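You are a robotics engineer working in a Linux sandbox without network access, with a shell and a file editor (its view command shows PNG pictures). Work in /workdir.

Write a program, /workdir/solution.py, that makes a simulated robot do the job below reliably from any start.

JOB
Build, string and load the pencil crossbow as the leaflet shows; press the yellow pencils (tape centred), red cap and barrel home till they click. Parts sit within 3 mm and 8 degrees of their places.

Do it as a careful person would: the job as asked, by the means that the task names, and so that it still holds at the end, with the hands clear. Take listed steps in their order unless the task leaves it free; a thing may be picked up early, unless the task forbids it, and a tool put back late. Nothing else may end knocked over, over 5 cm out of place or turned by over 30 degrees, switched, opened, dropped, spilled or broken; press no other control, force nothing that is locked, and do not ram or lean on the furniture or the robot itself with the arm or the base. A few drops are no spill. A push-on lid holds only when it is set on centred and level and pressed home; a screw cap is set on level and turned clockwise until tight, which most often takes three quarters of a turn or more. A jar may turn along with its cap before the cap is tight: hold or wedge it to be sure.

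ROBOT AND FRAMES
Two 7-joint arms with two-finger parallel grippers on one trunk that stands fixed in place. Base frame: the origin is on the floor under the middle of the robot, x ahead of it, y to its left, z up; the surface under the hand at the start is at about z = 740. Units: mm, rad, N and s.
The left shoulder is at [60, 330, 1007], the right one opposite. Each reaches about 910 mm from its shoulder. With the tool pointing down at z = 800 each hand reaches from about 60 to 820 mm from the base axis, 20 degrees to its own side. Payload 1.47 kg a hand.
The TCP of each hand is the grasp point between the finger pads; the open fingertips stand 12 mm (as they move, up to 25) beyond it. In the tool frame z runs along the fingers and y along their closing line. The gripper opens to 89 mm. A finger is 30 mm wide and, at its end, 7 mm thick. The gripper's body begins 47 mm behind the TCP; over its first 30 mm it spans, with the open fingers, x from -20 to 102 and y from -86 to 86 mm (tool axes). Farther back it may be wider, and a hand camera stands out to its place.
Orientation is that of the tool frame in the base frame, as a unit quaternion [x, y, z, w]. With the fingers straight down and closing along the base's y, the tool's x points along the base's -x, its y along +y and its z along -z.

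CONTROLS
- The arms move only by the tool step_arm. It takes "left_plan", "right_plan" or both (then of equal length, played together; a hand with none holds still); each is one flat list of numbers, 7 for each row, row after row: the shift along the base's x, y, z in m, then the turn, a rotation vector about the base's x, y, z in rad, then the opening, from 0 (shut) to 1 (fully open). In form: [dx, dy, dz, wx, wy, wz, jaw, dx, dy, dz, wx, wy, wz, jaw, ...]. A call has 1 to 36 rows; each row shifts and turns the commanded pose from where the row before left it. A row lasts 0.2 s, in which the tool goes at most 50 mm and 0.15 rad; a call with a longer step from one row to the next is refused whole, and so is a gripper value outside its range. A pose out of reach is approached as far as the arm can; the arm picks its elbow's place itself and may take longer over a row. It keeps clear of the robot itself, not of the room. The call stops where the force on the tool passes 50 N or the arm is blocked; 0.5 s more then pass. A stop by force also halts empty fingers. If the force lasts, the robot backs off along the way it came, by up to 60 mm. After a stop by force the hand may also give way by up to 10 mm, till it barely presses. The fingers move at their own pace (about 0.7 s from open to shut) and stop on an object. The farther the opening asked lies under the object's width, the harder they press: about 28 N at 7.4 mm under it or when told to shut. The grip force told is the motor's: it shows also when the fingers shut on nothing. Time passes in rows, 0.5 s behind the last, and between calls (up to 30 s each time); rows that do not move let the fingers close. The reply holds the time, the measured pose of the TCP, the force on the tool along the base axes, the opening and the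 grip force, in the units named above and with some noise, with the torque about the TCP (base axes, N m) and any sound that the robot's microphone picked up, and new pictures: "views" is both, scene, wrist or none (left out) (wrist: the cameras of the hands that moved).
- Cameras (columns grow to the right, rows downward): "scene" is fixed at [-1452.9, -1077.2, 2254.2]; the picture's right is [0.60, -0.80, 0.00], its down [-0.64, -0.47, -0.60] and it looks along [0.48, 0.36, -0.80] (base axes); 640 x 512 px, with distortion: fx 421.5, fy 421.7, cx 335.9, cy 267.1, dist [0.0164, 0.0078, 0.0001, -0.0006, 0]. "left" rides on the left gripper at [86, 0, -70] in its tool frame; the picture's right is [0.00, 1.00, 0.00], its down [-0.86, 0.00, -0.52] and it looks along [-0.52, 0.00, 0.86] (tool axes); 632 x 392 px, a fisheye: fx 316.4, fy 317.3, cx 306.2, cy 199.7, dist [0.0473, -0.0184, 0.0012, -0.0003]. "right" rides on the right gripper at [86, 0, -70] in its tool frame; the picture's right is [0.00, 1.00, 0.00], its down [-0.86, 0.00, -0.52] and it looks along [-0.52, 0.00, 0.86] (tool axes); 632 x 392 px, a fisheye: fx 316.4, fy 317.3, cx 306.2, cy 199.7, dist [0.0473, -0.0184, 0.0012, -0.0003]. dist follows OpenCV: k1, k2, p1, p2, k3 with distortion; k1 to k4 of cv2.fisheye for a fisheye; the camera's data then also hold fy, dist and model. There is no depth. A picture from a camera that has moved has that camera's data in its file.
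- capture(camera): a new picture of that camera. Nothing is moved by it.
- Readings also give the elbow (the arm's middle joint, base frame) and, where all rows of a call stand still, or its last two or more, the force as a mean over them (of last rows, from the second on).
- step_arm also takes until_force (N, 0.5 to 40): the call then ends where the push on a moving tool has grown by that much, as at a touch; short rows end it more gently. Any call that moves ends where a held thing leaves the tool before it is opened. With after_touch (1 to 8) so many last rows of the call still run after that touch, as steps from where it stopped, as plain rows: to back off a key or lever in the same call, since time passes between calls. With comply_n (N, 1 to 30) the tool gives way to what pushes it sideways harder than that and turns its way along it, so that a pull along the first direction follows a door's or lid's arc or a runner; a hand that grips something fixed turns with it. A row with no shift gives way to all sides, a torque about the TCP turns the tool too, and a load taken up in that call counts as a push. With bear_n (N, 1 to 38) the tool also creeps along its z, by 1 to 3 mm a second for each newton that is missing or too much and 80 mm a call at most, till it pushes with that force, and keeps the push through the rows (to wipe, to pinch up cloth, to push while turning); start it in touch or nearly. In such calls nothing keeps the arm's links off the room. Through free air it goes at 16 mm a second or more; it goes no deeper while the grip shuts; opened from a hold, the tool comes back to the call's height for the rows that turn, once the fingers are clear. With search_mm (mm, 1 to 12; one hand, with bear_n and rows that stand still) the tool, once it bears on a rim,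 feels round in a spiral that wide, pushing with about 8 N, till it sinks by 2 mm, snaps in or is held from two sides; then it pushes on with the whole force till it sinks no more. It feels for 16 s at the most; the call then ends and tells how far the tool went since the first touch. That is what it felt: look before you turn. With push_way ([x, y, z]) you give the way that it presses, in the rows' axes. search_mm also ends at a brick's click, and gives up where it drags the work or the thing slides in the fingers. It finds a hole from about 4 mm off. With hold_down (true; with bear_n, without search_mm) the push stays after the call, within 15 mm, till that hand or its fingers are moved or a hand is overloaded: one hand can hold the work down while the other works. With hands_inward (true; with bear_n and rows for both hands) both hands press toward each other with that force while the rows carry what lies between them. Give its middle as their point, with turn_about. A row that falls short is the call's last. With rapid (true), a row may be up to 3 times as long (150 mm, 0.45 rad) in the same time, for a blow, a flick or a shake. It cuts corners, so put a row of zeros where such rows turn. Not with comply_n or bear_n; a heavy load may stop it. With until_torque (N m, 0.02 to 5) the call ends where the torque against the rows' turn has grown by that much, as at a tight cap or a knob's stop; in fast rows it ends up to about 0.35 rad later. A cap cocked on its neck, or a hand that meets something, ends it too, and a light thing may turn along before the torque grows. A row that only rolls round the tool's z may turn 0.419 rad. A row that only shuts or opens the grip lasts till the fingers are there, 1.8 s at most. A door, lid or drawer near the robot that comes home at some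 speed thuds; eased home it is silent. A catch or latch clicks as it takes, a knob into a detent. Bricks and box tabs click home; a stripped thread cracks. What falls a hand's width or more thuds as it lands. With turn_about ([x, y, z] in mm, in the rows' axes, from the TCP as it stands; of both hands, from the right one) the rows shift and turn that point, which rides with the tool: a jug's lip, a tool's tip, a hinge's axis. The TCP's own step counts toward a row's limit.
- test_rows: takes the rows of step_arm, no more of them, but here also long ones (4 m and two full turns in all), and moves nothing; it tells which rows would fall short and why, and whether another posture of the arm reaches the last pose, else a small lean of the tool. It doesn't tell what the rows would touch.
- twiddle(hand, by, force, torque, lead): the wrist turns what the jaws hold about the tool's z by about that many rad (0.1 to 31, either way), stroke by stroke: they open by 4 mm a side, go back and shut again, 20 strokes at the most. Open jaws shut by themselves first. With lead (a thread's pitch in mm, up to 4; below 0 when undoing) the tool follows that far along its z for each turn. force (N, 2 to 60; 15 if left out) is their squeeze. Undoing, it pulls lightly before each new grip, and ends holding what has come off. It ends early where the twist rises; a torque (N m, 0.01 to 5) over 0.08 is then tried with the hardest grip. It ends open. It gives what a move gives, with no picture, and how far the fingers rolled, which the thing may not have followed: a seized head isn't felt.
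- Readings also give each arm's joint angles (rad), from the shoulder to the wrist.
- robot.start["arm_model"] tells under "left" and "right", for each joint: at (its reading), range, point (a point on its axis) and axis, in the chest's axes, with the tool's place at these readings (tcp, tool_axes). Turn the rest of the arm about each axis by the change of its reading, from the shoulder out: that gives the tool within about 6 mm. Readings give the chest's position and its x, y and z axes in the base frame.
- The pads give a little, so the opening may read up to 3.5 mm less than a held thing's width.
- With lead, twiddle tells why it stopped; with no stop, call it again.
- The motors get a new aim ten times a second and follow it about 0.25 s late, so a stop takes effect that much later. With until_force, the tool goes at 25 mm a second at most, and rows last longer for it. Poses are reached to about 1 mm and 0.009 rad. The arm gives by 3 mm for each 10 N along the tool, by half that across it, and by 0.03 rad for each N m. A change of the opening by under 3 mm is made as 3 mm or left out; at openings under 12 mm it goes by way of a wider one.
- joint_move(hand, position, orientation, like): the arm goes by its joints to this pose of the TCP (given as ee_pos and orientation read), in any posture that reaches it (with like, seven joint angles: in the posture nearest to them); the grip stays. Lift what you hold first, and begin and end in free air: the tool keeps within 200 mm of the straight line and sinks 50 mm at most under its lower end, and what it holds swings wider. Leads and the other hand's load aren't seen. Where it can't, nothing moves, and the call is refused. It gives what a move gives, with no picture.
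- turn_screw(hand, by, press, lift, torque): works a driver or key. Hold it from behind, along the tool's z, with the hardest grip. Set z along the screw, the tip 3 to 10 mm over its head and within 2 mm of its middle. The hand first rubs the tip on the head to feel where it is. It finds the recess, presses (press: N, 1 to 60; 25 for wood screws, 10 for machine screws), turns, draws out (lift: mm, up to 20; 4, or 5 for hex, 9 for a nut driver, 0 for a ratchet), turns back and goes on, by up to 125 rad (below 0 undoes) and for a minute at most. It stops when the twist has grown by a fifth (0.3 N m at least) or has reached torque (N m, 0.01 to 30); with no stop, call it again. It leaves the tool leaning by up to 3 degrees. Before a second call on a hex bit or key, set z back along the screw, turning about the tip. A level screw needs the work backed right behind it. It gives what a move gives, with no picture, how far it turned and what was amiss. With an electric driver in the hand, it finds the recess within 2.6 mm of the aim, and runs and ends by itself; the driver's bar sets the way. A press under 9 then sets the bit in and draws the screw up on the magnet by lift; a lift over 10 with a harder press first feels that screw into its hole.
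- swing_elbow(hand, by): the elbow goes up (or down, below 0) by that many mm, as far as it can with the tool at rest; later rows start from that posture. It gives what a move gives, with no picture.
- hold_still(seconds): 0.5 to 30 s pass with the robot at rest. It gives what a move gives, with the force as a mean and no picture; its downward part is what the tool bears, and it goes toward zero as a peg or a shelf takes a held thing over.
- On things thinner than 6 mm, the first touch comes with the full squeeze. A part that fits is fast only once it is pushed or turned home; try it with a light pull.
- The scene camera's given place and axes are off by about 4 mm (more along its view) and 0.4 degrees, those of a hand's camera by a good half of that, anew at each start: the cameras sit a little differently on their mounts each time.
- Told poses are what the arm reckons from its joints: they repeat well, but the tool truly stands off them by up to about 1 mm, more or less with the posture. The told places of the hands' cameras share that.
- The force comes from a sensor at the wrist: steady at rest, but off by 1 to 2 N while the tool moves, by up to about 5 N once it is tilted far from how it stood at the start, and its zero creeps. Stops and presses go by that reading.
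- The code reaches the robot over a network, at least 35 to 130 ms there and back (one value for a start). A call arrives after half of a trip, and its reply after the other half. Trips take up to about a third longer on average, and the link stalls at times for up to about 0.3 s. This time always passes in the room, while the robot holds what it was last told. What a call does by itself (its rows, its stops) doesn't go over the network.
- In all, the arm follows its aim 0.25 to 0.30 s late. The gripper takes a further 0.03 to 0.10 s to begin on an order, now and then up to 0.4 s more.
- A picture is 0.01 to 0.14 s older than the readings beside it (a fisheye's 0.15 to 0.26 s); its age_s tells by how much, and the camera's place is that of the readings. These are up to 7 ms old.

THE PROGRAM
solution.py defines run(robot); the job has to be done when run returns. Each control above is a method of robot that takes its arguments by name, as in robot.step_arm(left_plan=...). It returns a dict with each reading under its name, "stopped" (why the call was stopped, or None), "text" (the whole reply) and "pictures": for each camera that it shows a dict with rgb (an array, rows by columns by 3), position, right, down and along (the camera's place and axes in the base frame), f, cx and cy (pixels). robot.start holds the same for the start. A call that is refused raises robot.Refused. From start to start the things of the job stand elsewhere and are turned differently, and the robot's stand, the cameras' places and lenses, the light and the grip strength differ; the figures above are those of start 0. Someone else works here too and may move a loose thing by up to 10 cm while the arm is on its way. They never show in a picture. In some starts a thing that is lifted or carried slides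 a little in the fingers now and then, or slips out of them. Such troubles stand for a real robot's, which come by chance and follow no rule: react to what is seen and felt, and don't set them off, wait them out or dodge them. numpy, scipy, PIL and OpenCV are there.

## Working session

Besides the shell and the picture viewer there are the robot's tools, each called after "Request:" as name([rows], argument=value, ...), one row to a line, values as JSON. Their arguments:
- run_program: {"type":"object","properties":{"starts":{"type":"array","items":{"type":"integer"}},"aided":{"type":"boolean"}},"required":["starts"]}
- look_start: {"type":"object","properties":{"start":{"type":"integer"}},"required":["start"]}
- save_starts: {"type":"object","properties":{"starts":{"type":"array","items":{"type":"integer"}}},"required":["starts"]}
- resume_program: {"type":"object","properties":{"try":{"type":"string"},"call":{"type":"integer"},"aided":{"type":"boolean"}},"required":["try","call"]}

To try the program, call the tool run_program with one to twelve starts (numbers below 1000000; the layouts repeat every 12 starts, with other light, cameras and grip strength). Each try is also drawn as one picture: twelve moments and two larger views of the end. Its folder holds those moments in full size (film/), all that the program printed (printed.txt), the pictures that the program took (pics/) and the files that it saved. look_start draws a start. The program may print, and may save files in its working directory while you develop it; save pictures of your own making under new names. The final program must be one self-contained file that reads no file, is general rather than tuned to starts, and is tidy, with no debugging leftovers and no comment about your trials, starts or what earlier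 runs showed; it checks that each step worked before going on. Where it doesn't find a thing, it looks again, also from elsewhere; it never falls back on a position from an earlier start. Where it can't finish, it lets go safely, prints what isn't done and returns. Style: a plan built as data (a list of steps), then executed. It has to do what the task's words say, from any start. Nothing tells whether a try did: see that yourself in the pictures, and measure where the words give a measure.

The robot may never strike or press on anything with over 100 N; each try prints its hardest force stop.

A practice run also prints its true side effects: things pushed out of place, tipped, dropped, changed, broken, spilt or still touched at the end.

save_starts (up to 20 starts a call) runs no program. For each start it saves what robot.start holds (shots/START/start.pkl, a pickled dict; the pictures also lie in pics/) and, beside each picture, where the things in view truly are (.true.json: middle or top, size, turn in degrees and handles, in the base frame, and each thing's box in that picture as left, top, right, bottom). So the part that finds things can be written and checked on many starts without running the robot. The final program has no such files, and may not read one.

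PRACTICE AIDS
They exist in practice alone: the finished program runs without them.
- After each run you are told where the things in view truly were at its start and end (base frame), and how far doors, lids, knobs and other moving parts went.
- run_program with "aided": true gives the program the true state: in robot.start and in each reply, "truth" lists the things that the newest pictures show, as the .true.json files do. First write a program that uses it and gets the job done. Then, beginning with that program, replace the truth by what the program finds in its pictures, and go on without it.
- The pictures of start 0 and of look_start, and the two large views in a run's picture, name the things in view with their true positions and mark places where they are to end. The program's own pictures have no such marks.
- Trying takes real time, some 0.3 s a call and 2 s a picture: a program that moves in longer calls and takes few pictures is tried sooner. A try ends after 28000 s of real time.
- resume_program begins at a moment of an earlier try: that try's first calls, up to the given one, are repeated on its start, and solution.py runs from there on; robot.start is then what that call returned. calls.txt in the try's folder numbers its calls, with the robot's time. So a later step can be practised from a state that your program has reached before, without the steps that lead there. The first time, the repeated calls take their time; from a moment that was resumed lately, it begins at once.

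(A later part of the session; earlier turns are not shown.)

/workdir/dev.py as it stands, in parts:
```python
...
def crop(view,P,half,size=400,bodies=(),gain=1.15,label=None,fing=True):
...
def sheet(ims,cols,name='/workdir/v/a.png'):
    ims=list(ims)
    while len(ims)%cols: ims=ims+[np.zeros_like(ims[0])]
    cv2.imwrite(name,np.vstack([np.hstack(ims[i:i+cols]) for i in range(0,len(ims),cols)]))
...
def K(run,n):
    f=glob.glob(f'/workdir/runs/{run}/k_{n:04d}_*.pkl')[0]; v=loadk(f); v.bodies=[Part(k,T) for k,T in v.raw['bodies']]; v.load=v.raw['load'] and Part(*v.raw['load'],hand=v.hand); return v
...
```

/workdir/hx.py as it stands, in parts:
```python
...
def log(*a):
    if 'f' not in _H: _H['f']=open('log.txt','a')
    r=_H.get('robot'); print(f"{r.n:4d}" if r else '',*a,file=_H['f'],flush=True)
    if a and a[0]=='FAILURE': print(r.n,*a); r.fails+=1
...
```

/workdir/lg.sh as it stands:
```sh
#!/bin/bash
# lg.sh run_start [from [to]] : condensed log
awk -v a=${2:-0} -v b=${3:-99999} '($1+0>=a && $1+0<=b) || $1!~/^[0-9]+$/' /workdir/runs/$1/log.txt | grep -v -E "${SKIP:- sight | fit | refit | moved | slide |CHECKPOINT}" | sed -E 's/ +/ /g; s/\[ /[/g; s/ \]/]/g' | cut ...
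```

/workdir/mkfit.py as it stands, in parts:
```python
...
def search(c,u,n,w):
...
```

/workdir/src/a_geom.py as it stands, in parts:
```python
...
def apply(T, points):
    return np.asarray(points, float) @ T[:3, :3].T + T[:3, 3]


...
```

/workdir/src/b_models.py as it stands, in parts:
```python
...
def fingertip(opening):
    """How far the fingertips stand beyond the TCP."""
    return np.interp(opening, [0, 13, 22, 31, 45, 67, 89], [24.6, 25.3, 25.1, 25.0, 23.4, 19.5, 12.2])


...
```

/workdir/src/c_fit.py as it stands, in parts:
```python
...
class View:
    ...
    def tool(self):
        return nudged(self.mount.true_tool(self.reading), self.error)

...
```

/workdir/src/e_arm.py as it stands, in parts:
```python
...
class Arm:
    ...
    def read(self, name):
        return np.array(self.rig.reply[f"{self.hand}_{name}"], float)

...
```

View /workdir/v/a.png

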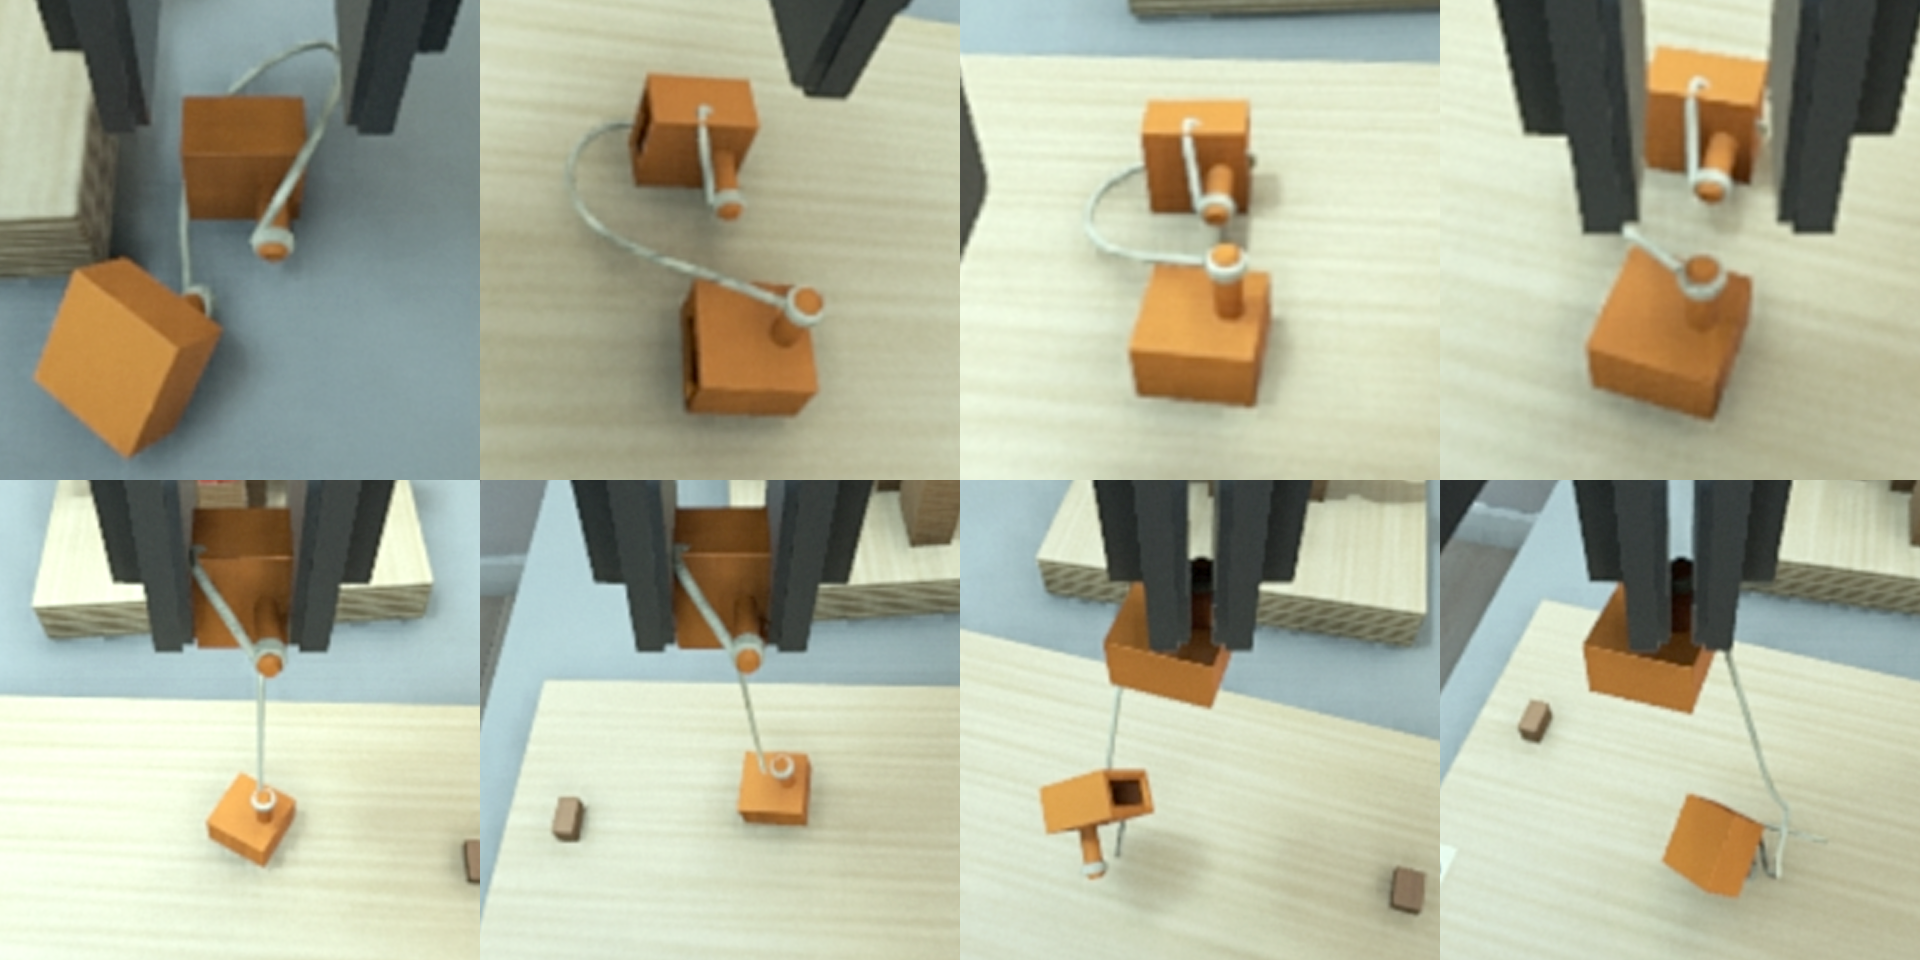

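```bash
cd /workdir && cat > q.py <<'EOF'
import re,glob,numpy as np,collections
for f in sorted(glob.glob('runs/02[3-9]_*/log.txt')+glob.glob('runs/03[0-2]_*/log.txt')):
    L=open(f).read().split('\n'); step=None; ch=[]; out=[]
    for l in L:
        m=re.search(r'STEP (\w+)',l)
        if m: step=m[1]
        m=re.search(r'choose tip (\d+) .* (left|right) cost ([\d.]+) w (\S+) open (\S+) .*tip \[(.*?)\]',l)
        if m: ch.append((float(m[3]),m[4],np.round(np.array(m[6].split(),float)).astype(int).tolist(),int(m[1])))
        m=re.search(r'picked .* opening ([\d.]+) width (\S+)',l)
        if m:
            if ch and ch[-1][3]>10000:
                c=min(ch[-2:]); out.append(f"w{m[2]}>{m[1]} {c[2]}")
            elif ch: out.append(f"({m[1]})")
            ch=[]
        if 'stood' in l: out.append('NONE' if 'None' in l else 'ok')
        if 'FAILURE' in l and 'tip' in l: out.append('F')
    if out: print(f[5:17],' '.join(out)[:230])
EOF
python q.py
```

```text
023_start18/ w23>22.8 [2, 0, -7] ok (22.8) (5.5) (22.8)
024_start110 w23>16.4 [5, 0, 5] ok
024_start111 w23>16.3 [5, 0, 5] ok
024_start112 w23>22.9 [-7, 0, 0] ok
024_start113 w23>16.1 [0, 0, 0] ok (22.9) (5.6) (22.9)
024_start115 w23>19.9 [0, 7, 0] ok w23>23.2 [0, 0, -6] ok w23>22.7 [0, 0, -6] ok w23>18.5 [0, 7, 1] ok F w13.4>14.0 [1, -6, 0] ok F F F F F F F F
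024_start116 w23>16.1 [5, 0, 5] ok w23>22.9 [0, 0, -6] ok (23.1) (5.3) (22.9)
024_start118 w23>16.4 [0, 0, -4] ok
025_start121 w6.2>5.6 [-5, 0, 14] ok (22.8) (5.6) (22.8)
025_start123 w6.2>5.6 [-5, 0, 14] ok (23.2) (5.6) (22.8)
025_start124 w23>22.9 [-7, 0, 0] ok (22.9) (5.7) (23.1)
025_start125 w13.4>9.5 [6, 4, 0] ok (23.2) (5.6) (22.7)
025_start126 w6.2>5.4 [-5, 0, 14] ok (22.8) (5.4) (22.8)
025_start128 w23>16.8 [5, 0, 5] ok w6.2>5.6 [-5, 0, 14] ok (22.7) (5.6) (22.7) F (23.2) F (22.7) F (22.7) F (23.2) F
025_start129 w6.2>5.3 [-5, 0, 14] ok (22.7) (5.6) (22.7)
025_start130 w6.2>4.5 [-5, 0, 14] ok (22.8) (22.8) NONE w6.2>5.5 [-5, 0, 14] NONE w6.2>5.5 [-5, 0, 14] NONE w6.2>5.5 [-5, 0, 14] ok (23.2) (5.5) (22.8)
025_start131 w6.2>5.7 [-5, 0, 14] ok (22.8) (5.7) (23.2)
027_start133 w6.2>5.5 [-5, 0, 14] ok (23.2) (5.5) (22.8)
027_start134 w23>16.5 [5, 0, 5] ok (22.8) (5.6) (23.1) F F F F F
027_start135 w6.2>5.6 [-5, 0, 14] ok (23.2) (5.6) (22.9)
027_start136 w23>22.8 [-7, 0, 0] ok (22.8) (5.6) (23.1)
027_start137 w13.4>9.9 [6, 4, 0] ok (23.1) (5.7) (23.1)
027_start138 w6.2>5.2 [-5, 0, 14] ok (22.8) (5.6) (23.2)
027_start139 w23>16.4 [7, 0, 3] ok (22.8) (5.2) (23.2)
027_start140 w23>16.1 [5, 0, 5] ok w6.2>5.5 [-5, 0, 14] ok (23.2) (5.5) (22.8)
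027_start141 w6.2>5.3 [-5, 0, 14] ok (22.9) (5.5) (23.1)
027_start142 w6.2>4.0 [-5, 0, 14] ok (22.8) (5.6) (22.8)
027_start143 w6.2>5.6 [-5, 0, 14] ok (23.2) (5.6) (22.8)
031_start144 w6.2>5.6 [-5, 0, 14] ok (22.9) (5.6) (23.2)
031_start145 w6.2>5.6 [-5, 0, 14] ok (22.7) (5.6) (22.7)
031_start146 w23>16.3 [5, 0, 5] ok (22.8) (5.5) (23.2) ok (22.8) (5.5) (22.8)
031_start147 w6.2>5.5 [-5, 0, 14] ok (22.6) (5.5) (23.0)
031_start148 w23>22.8 [-7, 0, 0] ok (22.8) (5.6) (22.8)
031_start149 w13.4>9.6 [6, 4, 0] ok (22.8) (5.5) (23.3)
031_start150 w6.2>5.6 [-5, 0, 14] ok (22.8) (5.6) (23.1)
031_start151 w23>19.2 [6, 0, 4] NONE w23>22.8 [-7, 0, 0] NONE w23>22.8 [-7, 0, 0] NONE w6.2>5.6 [-5, 0, 14] ok F (23.2) (5.6) (22.8)
031_start152 w23>16.4 [5, 0, 5] ok w6.2>5.6 [-5, 0, 14] ok (23.2) (5.6) (22.8)
031_start153 w6.2>5.5 [-5, 0, 14] ok (23.2) (5.5) (22.8)
031_start154 w6.2>4.0 [-5, 0, 14] ok (22.8) (23.1) ok (22.8) (5.6) (22.8)
031_start155 w6.2>5.6 [-5, 0, 14] ok (22.7) (23.2) ok w6.2>5.6 [-5, 0, 14] ok w6.2>5.6 [-5, 0, 14] ok (22.7) (23.2) NONE w6.2>5.6 [-5, 0, 14] ok (22.7) (5.6) (23.2)
032_start156 w6.2>5.7 [-5, 0, 14] ok (23.1) (5.7) (23.1)
032_start157 w6.2>5.6 [-5, 0, 14] ok (22.8) (5.6) (23.2)
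032_start158 w23>16.5 [5, 0, 5] ok (22.8) (5.2) (22.8)
032_start159 w6.2>5.5 [-5, 0, 14] ok (22.8) (5.5) (23.3)
032_start160 w23>23.2 [-7, 0, 0] ok (23.2) (5.6) (23.2)
032_start161 w13.4>9.7 [6, 4, 0] ok (23.2) (5.5) (22.8)
032_start162 w6.2>5.6 [-5, 0, 14] ok (22.8) (5.6) (23.2)
032_start163 w23>30.0 [0, 7, 0] F w23>18.8 [0, 7, 0] NONE w6.2>5.5 [-5, 0, 14] NONE F F F F
032_start164 w23>15.9 [5, 0, 5] ok w6.2>5.6 [-5, 0, 14] ok (22.8) (5.6) (22.8)
032_start165 w6.2>5.5 [-5, 0, 14] ok (23.2) (5.5) (23.2) (22.8) (22.8) ok (23.2) (22.8) ok (22.8) (5.5) (23.2)
032_start166 w6.2>4.1 [-5, 0, 14] ok w6.2>5.4 [-5, 0, 14] ok (23.1) (5.4) (23.1)
032_start167 w6.2>5.6 [-5, 0, 14] ok (22.9) (5.6) (22.9)
```

```bash
cd /workdir && cat > q.py <<'EOF'
from dev import *
ims=[]
for run in ('032_start158','032_start164','032_start161','032_start160','031_start151','031_start146'):
    fs=sorted(glob.glob(f'/workdir/runs/{run}/k_*.pkl')); i=[k for k,f in enumerate(fs) if 'comb' in f][0]
    for f in (fs[i-1],fs[i]):
        v=K(run,int(os.path.basename(f)[2:6]))
        ims.append(crop(v,apply(v.tool(),[0,0,fingertip(v.opening)-5+35*('lastlook' in f)]),30,400,label=f'{run[-3:]} {v.opening}'))
sheet(ims,4)
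EOF
python q.py
```

```text
(no output)
```

View /workdir/v/a.png

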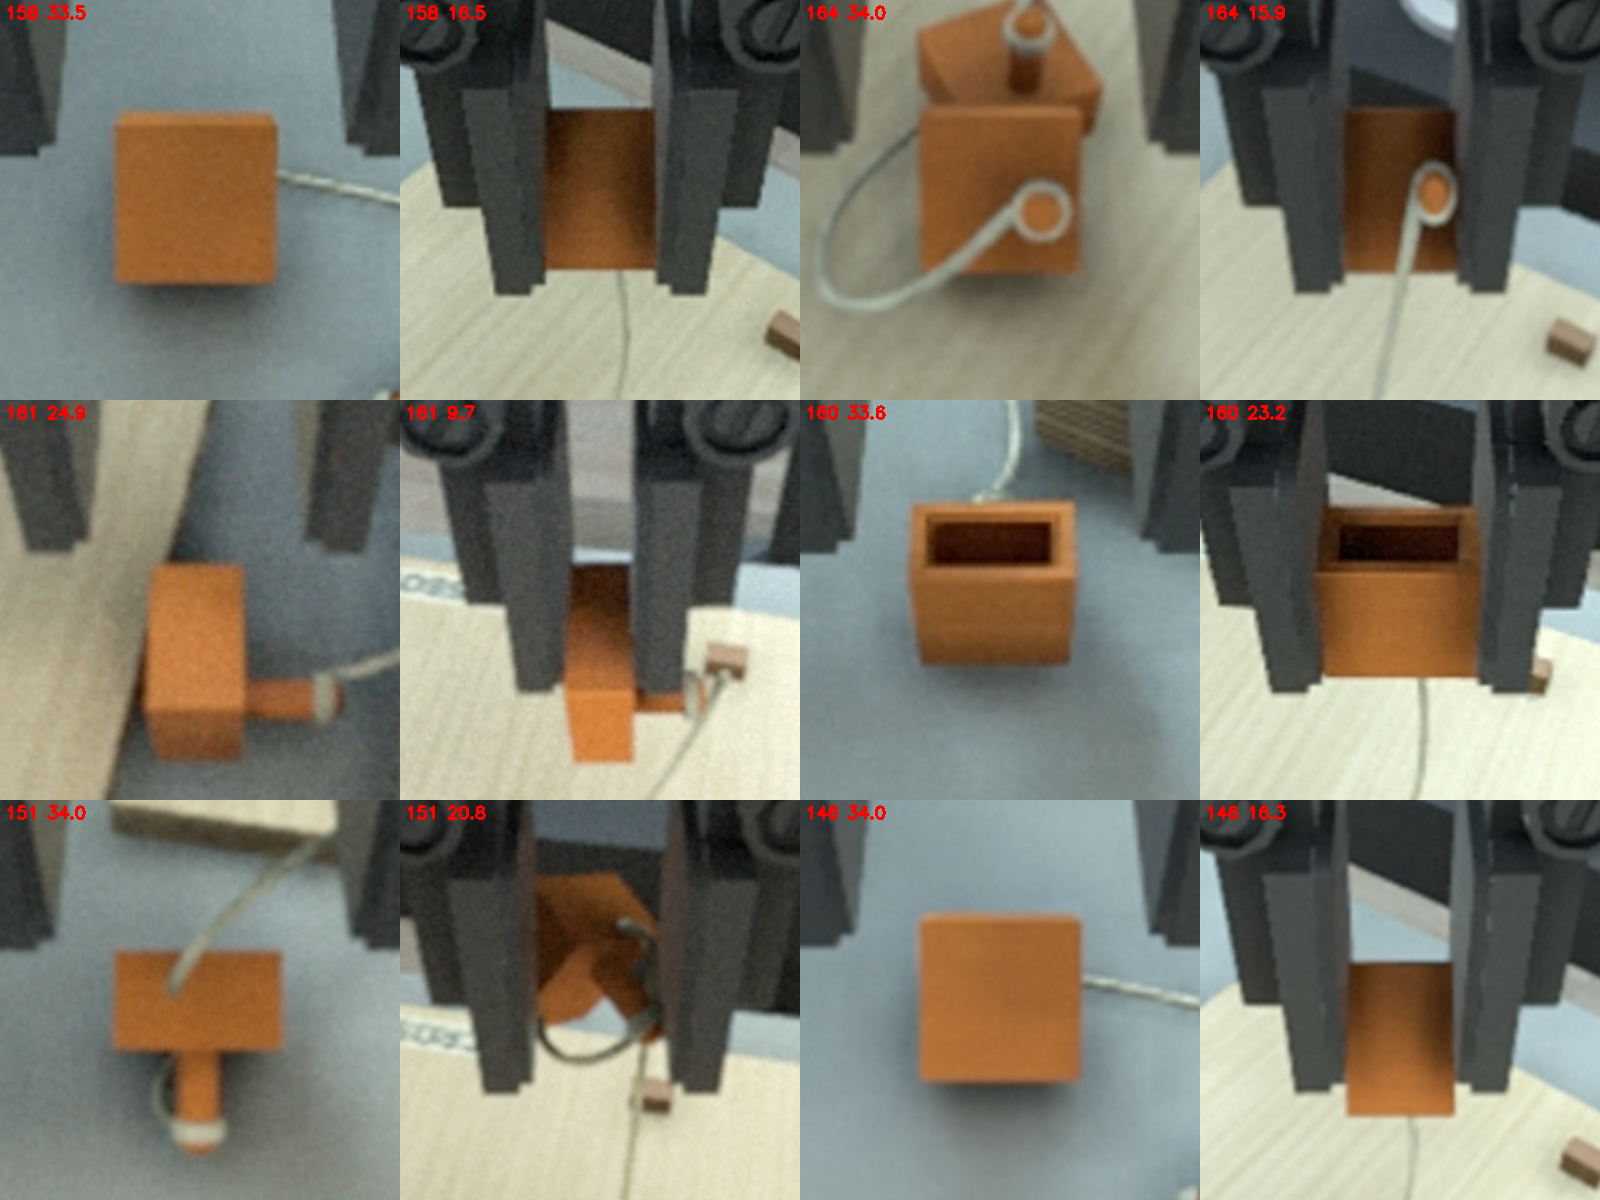

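```bash
cd /workdir && export SKIP=" sight | refit | moved | slide |CHECKPOINT|head pan"; for r in 032_start164 032_start158 032_start160 031_start151; do echo $r; ./lg.sh $r | awk '/STEP straighten/{p=1} p{print} p&&/stood/{exit}' | cut -c1-160; done
```

```text
032_start164
 740 STEP straighten right tip 0 976.0
 755 fit tip [330.42 -241.72 757.35] tilt 131 [0.75 0.59 1.95] True
 755 fit tip [312.88 -250.6 764.44] tilt 7 [0.75 0.53 1.74] True
 755 studied tip [330.42 -241.72 757.35] tilt 131.3 yaw 30.7 0.75 
 764 fit tip [312.86 -250.74 764.3] tilt 7 [0.72 0.49 1.66] True
 764 fit tip [330.48 -241.86 757.15] tilt 132 [0.79 0.62 2.01] True
 764 studied tip [312.86 -250.74 764.3] tilt 7.2 yaw -122.8 0.72 
 764 choose tip 12520 4344 1 1 right cost 1.75 w 23 open 34.0 drop 0.0 tip [4.95 0. 4.95] lean 3>3 yaw -149>-149 seatcost 0.0
 764 choose tip 12688 4004 911 10 right cost 3.19 w 23 open 34.0 drop 0.0 tip [9. 0. -8.25] lean 1>1 yaw 57>57 seatcost 0.0
 768 last look [-0.3 0.07 0.33 -0. -0.03 -0.02] 0.85 0.79
 775 picked [-0.15 1.03 -0.49 0.12 0.1 0.05] opening 15.9 width 23 force [-0.1 -0.3 0.3]
 787 fit tip [416.84 -242.63 764.07] tilt 2 [0.76 0.54 1.95] True
 787 stood (array([26.41, 18.6 , 15.07]), 2, -80, np.float64(0.76), '')
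032_start158
 940 STEP straighten right tip 0 1157.1
 955 fit tip [657.23 -321.91 750.78] tilt 124 [0.73 0.6 2.09] True
 955 fit tip [646.07 -376.23 748.19] tilt 136 [0.84 0.67 2.35] True
 955 studied tip [657.23 -321.91 750.78] tilt 123.8 yaw 30.8 0.73 
 964 fit tip [646.09 -376.29 748.23] tilt 135 [0.8 0.61 2.25] True
 964 fit tip [657.25 -322.13 750.88] tilt 123 [0.78 0.53 2.09] True
 964 studied tip [646.09 -376.29 748.23] tilt 135.1 yaw 37.1 0.8 
 964 choose tip 12520 1997 1 1 right cost 2.77 w 23 open 34.0 drop 0.0 tip [0. -5.55 4.26] lean 7>7 yaw -59>-59 seatcost 0.0
 964 choose tip 12520 1482 1 1 right cost 2.09 w 23 open 34.0 drop 0.0 tip [4.95 0. 4.95] lean 0>0 yaw -143>-143 seatcost 0.0
 968 last look [0.08 -0.11 -0.08 0. -0.09 0.03] 0.95 0.8
 975 picked [0.16 -0.05 -0.62 0.02 0.11 0.01] opening 16.5 width 23 force [0.2 0.8 0.2]
 988 fit tip [450.99 -249.71 764.65] tilt 0 [0.73 0.49 1.85] True
 988 stood (array([1.9 , 2.3 , 15.65]), 0, 31, np.float64(0.73), '')
032_start160
 685 STEP straighten right tip 0 882.0
 700 fit tip [405.19 -11.34 752.06] tilt 90 [0.75 0.52 1.99] True
 700 studied tip [405.19 -11.34 752.06] tilt 90.0 yaw 92.1 0.75 
 714 fit tip [552.11 13.33 751.23] tilt 91 [0.71 0.57 2.03] True
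 714 studied tip [552.11 13.33 751.23] tilt 90.5 yaw -154.0 0.71 
 714 choose tip 12520 4591 130 106 left cost 2.77 w 23 open 30.0 drop 0.0 tip [0. -7. 0.] lean 0>0 yaw -178>-178 seatcost 0.0
 714 choose tip 12520 4000 1 1 right cost 1.89 w 23 open 34.0 drop 0.0 tip [-7. 0. -0.] lean 1>1 yaw -156>-156 seatcost 0.0
 723 last look [0. 0.4 0.42 0.07 0.01 -0.06] 0.85 0.71
 730 picked [-0.47 -0.08 -0.65 0.18 -0.38 0.12] opening 23.2 width 23 force [0. 0.1 1.2]
 743 fit tip [434.74 -180.37 765.02] tilt 0 [0.75 0.53 2.01] True
 743 stood (array([1.72, 1.02, 16.02]), 0, -1, np.float64(0.75), '')
031_start151
 834 STEP straighten right tip 0 1105.8
 845 fit tip [546.4 50.37 747.97] tilt 136 [0.66 0.62 2.09] True
 845 fit tip [562.37 80.6 753.05] tilt 90 [0.68 0.52 1.89] True
 845 studied tip [546.4 50.37 747.97] tilt 135.6 yaw -126.6 0.66 ERR [-0.6 0.37 -0.03] true yaw -37.0 tilt 135
 854 fit tip [562.43 80.47 752.24] tilt 90 [0.77 0.53 1.98] True
 854 fit tip [546.49 49.78 747.82] tilt 136 [0.79 0.62 2.2] True
 854 studied tip [562.43 80.47 752.24] tilt 90.3 yaw -174.7 0.77 ERR [0.43 -0.53 0.24] true yaw 5.0 tilt 90
 854 choose tip 12520 3129 594 12 right cost 4.12 w 23 open 30.0 drop 0.0 tip [8.84 0. -5.3] lean 1>1 yaw -126>-126 seatcost 0.0
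 854 choose tip 12520 4125 60 14 right cost 2.89 w 23 open 30.0 drop 0.0 tip [0. 7. -0.] lean 5>5 yaw -85>-85 seatcost 0.0
 863 last look [0.28 0.02 0.13 0.06 0.02 0.] 0.75 0.77
 870 # 1192.7 {'stopped': 'stopped in row 1 (right hand): the force on the tool passed its limit at 50 N (the readings are from after the stop); the commanded p
 870 FAILURE a hand ran into something straighten>take_anyhow>pick>set_jaw>play>take
 870 STEP straighten right tip 1 1192.7
 884 fit tip [505.46 41.03 757.84] tilt 102 [0.2 0.08 0.28] False
 884 fit tip [530.53 30.55 753.21] tilt 131 [0.21 0.08 0.29] False
 893 fit tip [568.6 92.37 761.74] tilt 47 [0.13 0.09 0.22] False
 893 fit tip [437.68 71.36 800.43] tilt 110 [0.57 0.23 0.85] False
 925 fit tip [300.73 -21.39 771.19] tilt 94 [0.27 0.2 0.68] False
 925 fit tip [363.67 -277.7 789.52] tilt 169 [0.33 0.21 0.53] False
 925 fit tip [793.05 -316.8 760.56] tilt 118 [0.33 0.1 0.49] False
 925 fit tip [363.67 -277.7 789.52] tilt 169 [0.33 0.21 0.53] False
 925 fit tip [284.56 -31.83 771.29] tilt 114 [0.39 0.21 0.8] False
 925 fit tip [793.05 -316.8 760.56] tilt 118 [0.33 0.1 0.49] False
 926 # 1301.2 {'heard': 'thud'}
 935 fit tip [306.6 -29.01 768.75] tilt 157 [0.17 0.08 0.26] False
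 935 fit tip [313.54 -26.26 781.73] tilt 50 [0.24 0.11 0.35] False
 944 fit tip [278.32 -28.82 765.78] tilt 147 [0.25 0.08 0.33] False
 944 fit tip [285.02 -36.05 762.88] tilt 121 [0.53 0.24 0.77] False
 978 fit tip [522.44 -139.33 761.12] tilt 90 [0.67 0.48 1.81] True
 978 fit tip [614.55 -183.52 748.44] tilt 131 [0.74 0.57 1.98] True
 978 fit tip [446.92 97.43 769.53] tilt 146 [0.62 0.3 0.23] True
 978 fit tip [522.44 -139.33 761.12] tilt 90 [0.67 0.48 1.81] True
 978 fit tip [446.92 97.43 769.53] tilt 146 [0.62 0.3 0.23] True
 978 fit tip [440.24 228.19 771.04] tilt 141 [0.36 0.24 0.23] True
 988 fit tip [522.51 -138.3 760.86] tilt 90 [0.75 0.6 2.16] True
 988 studied tip [522.51 -138.3 760.86] tilt 89.9 yaw -156.1 0.75 ERR [-0.49 0.7 0.86] true yaw -146.0 tilt 90
 999 fit tip [613.95 -183.05 749.64] tilt 123 [0.79 0.56 2.09] True
 999 studied tip [613.95 -183.05 749.64] tilt 123.1 yaw -170.9 0.79 ERR [-1.05 -0.05 0.64] true yaw -81.0 tilt 123
 999 choose tip 12520 4659 1 1 left cost 2.40 w 23 open 34.0 drop 0.0 tip [0. 7. -0.] lean 0>0 yaw 114>114 seatcost 0.0
 999 choose tip 12520 2187 1 1 right cost 2.28 w 23 open 34.0 drop 0.0 tip [5.55 0. 4.26] lean 4>4 yaw -171>-171 seatcost 0.0
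1005 last look [-0.12 0.11 0.19 -0.04 -0. 0.01] 0.86 0.79
1009 picked [4.23 -0.21 -5.26 0.09 0.39 0.07] opening 19.2 width 23 force [2.8 1.2 6.9]
1021 fit tip [361.87 -132.08 761.73] tilt 127 [0.4 0.37 1.12] True
1021 stood None
```

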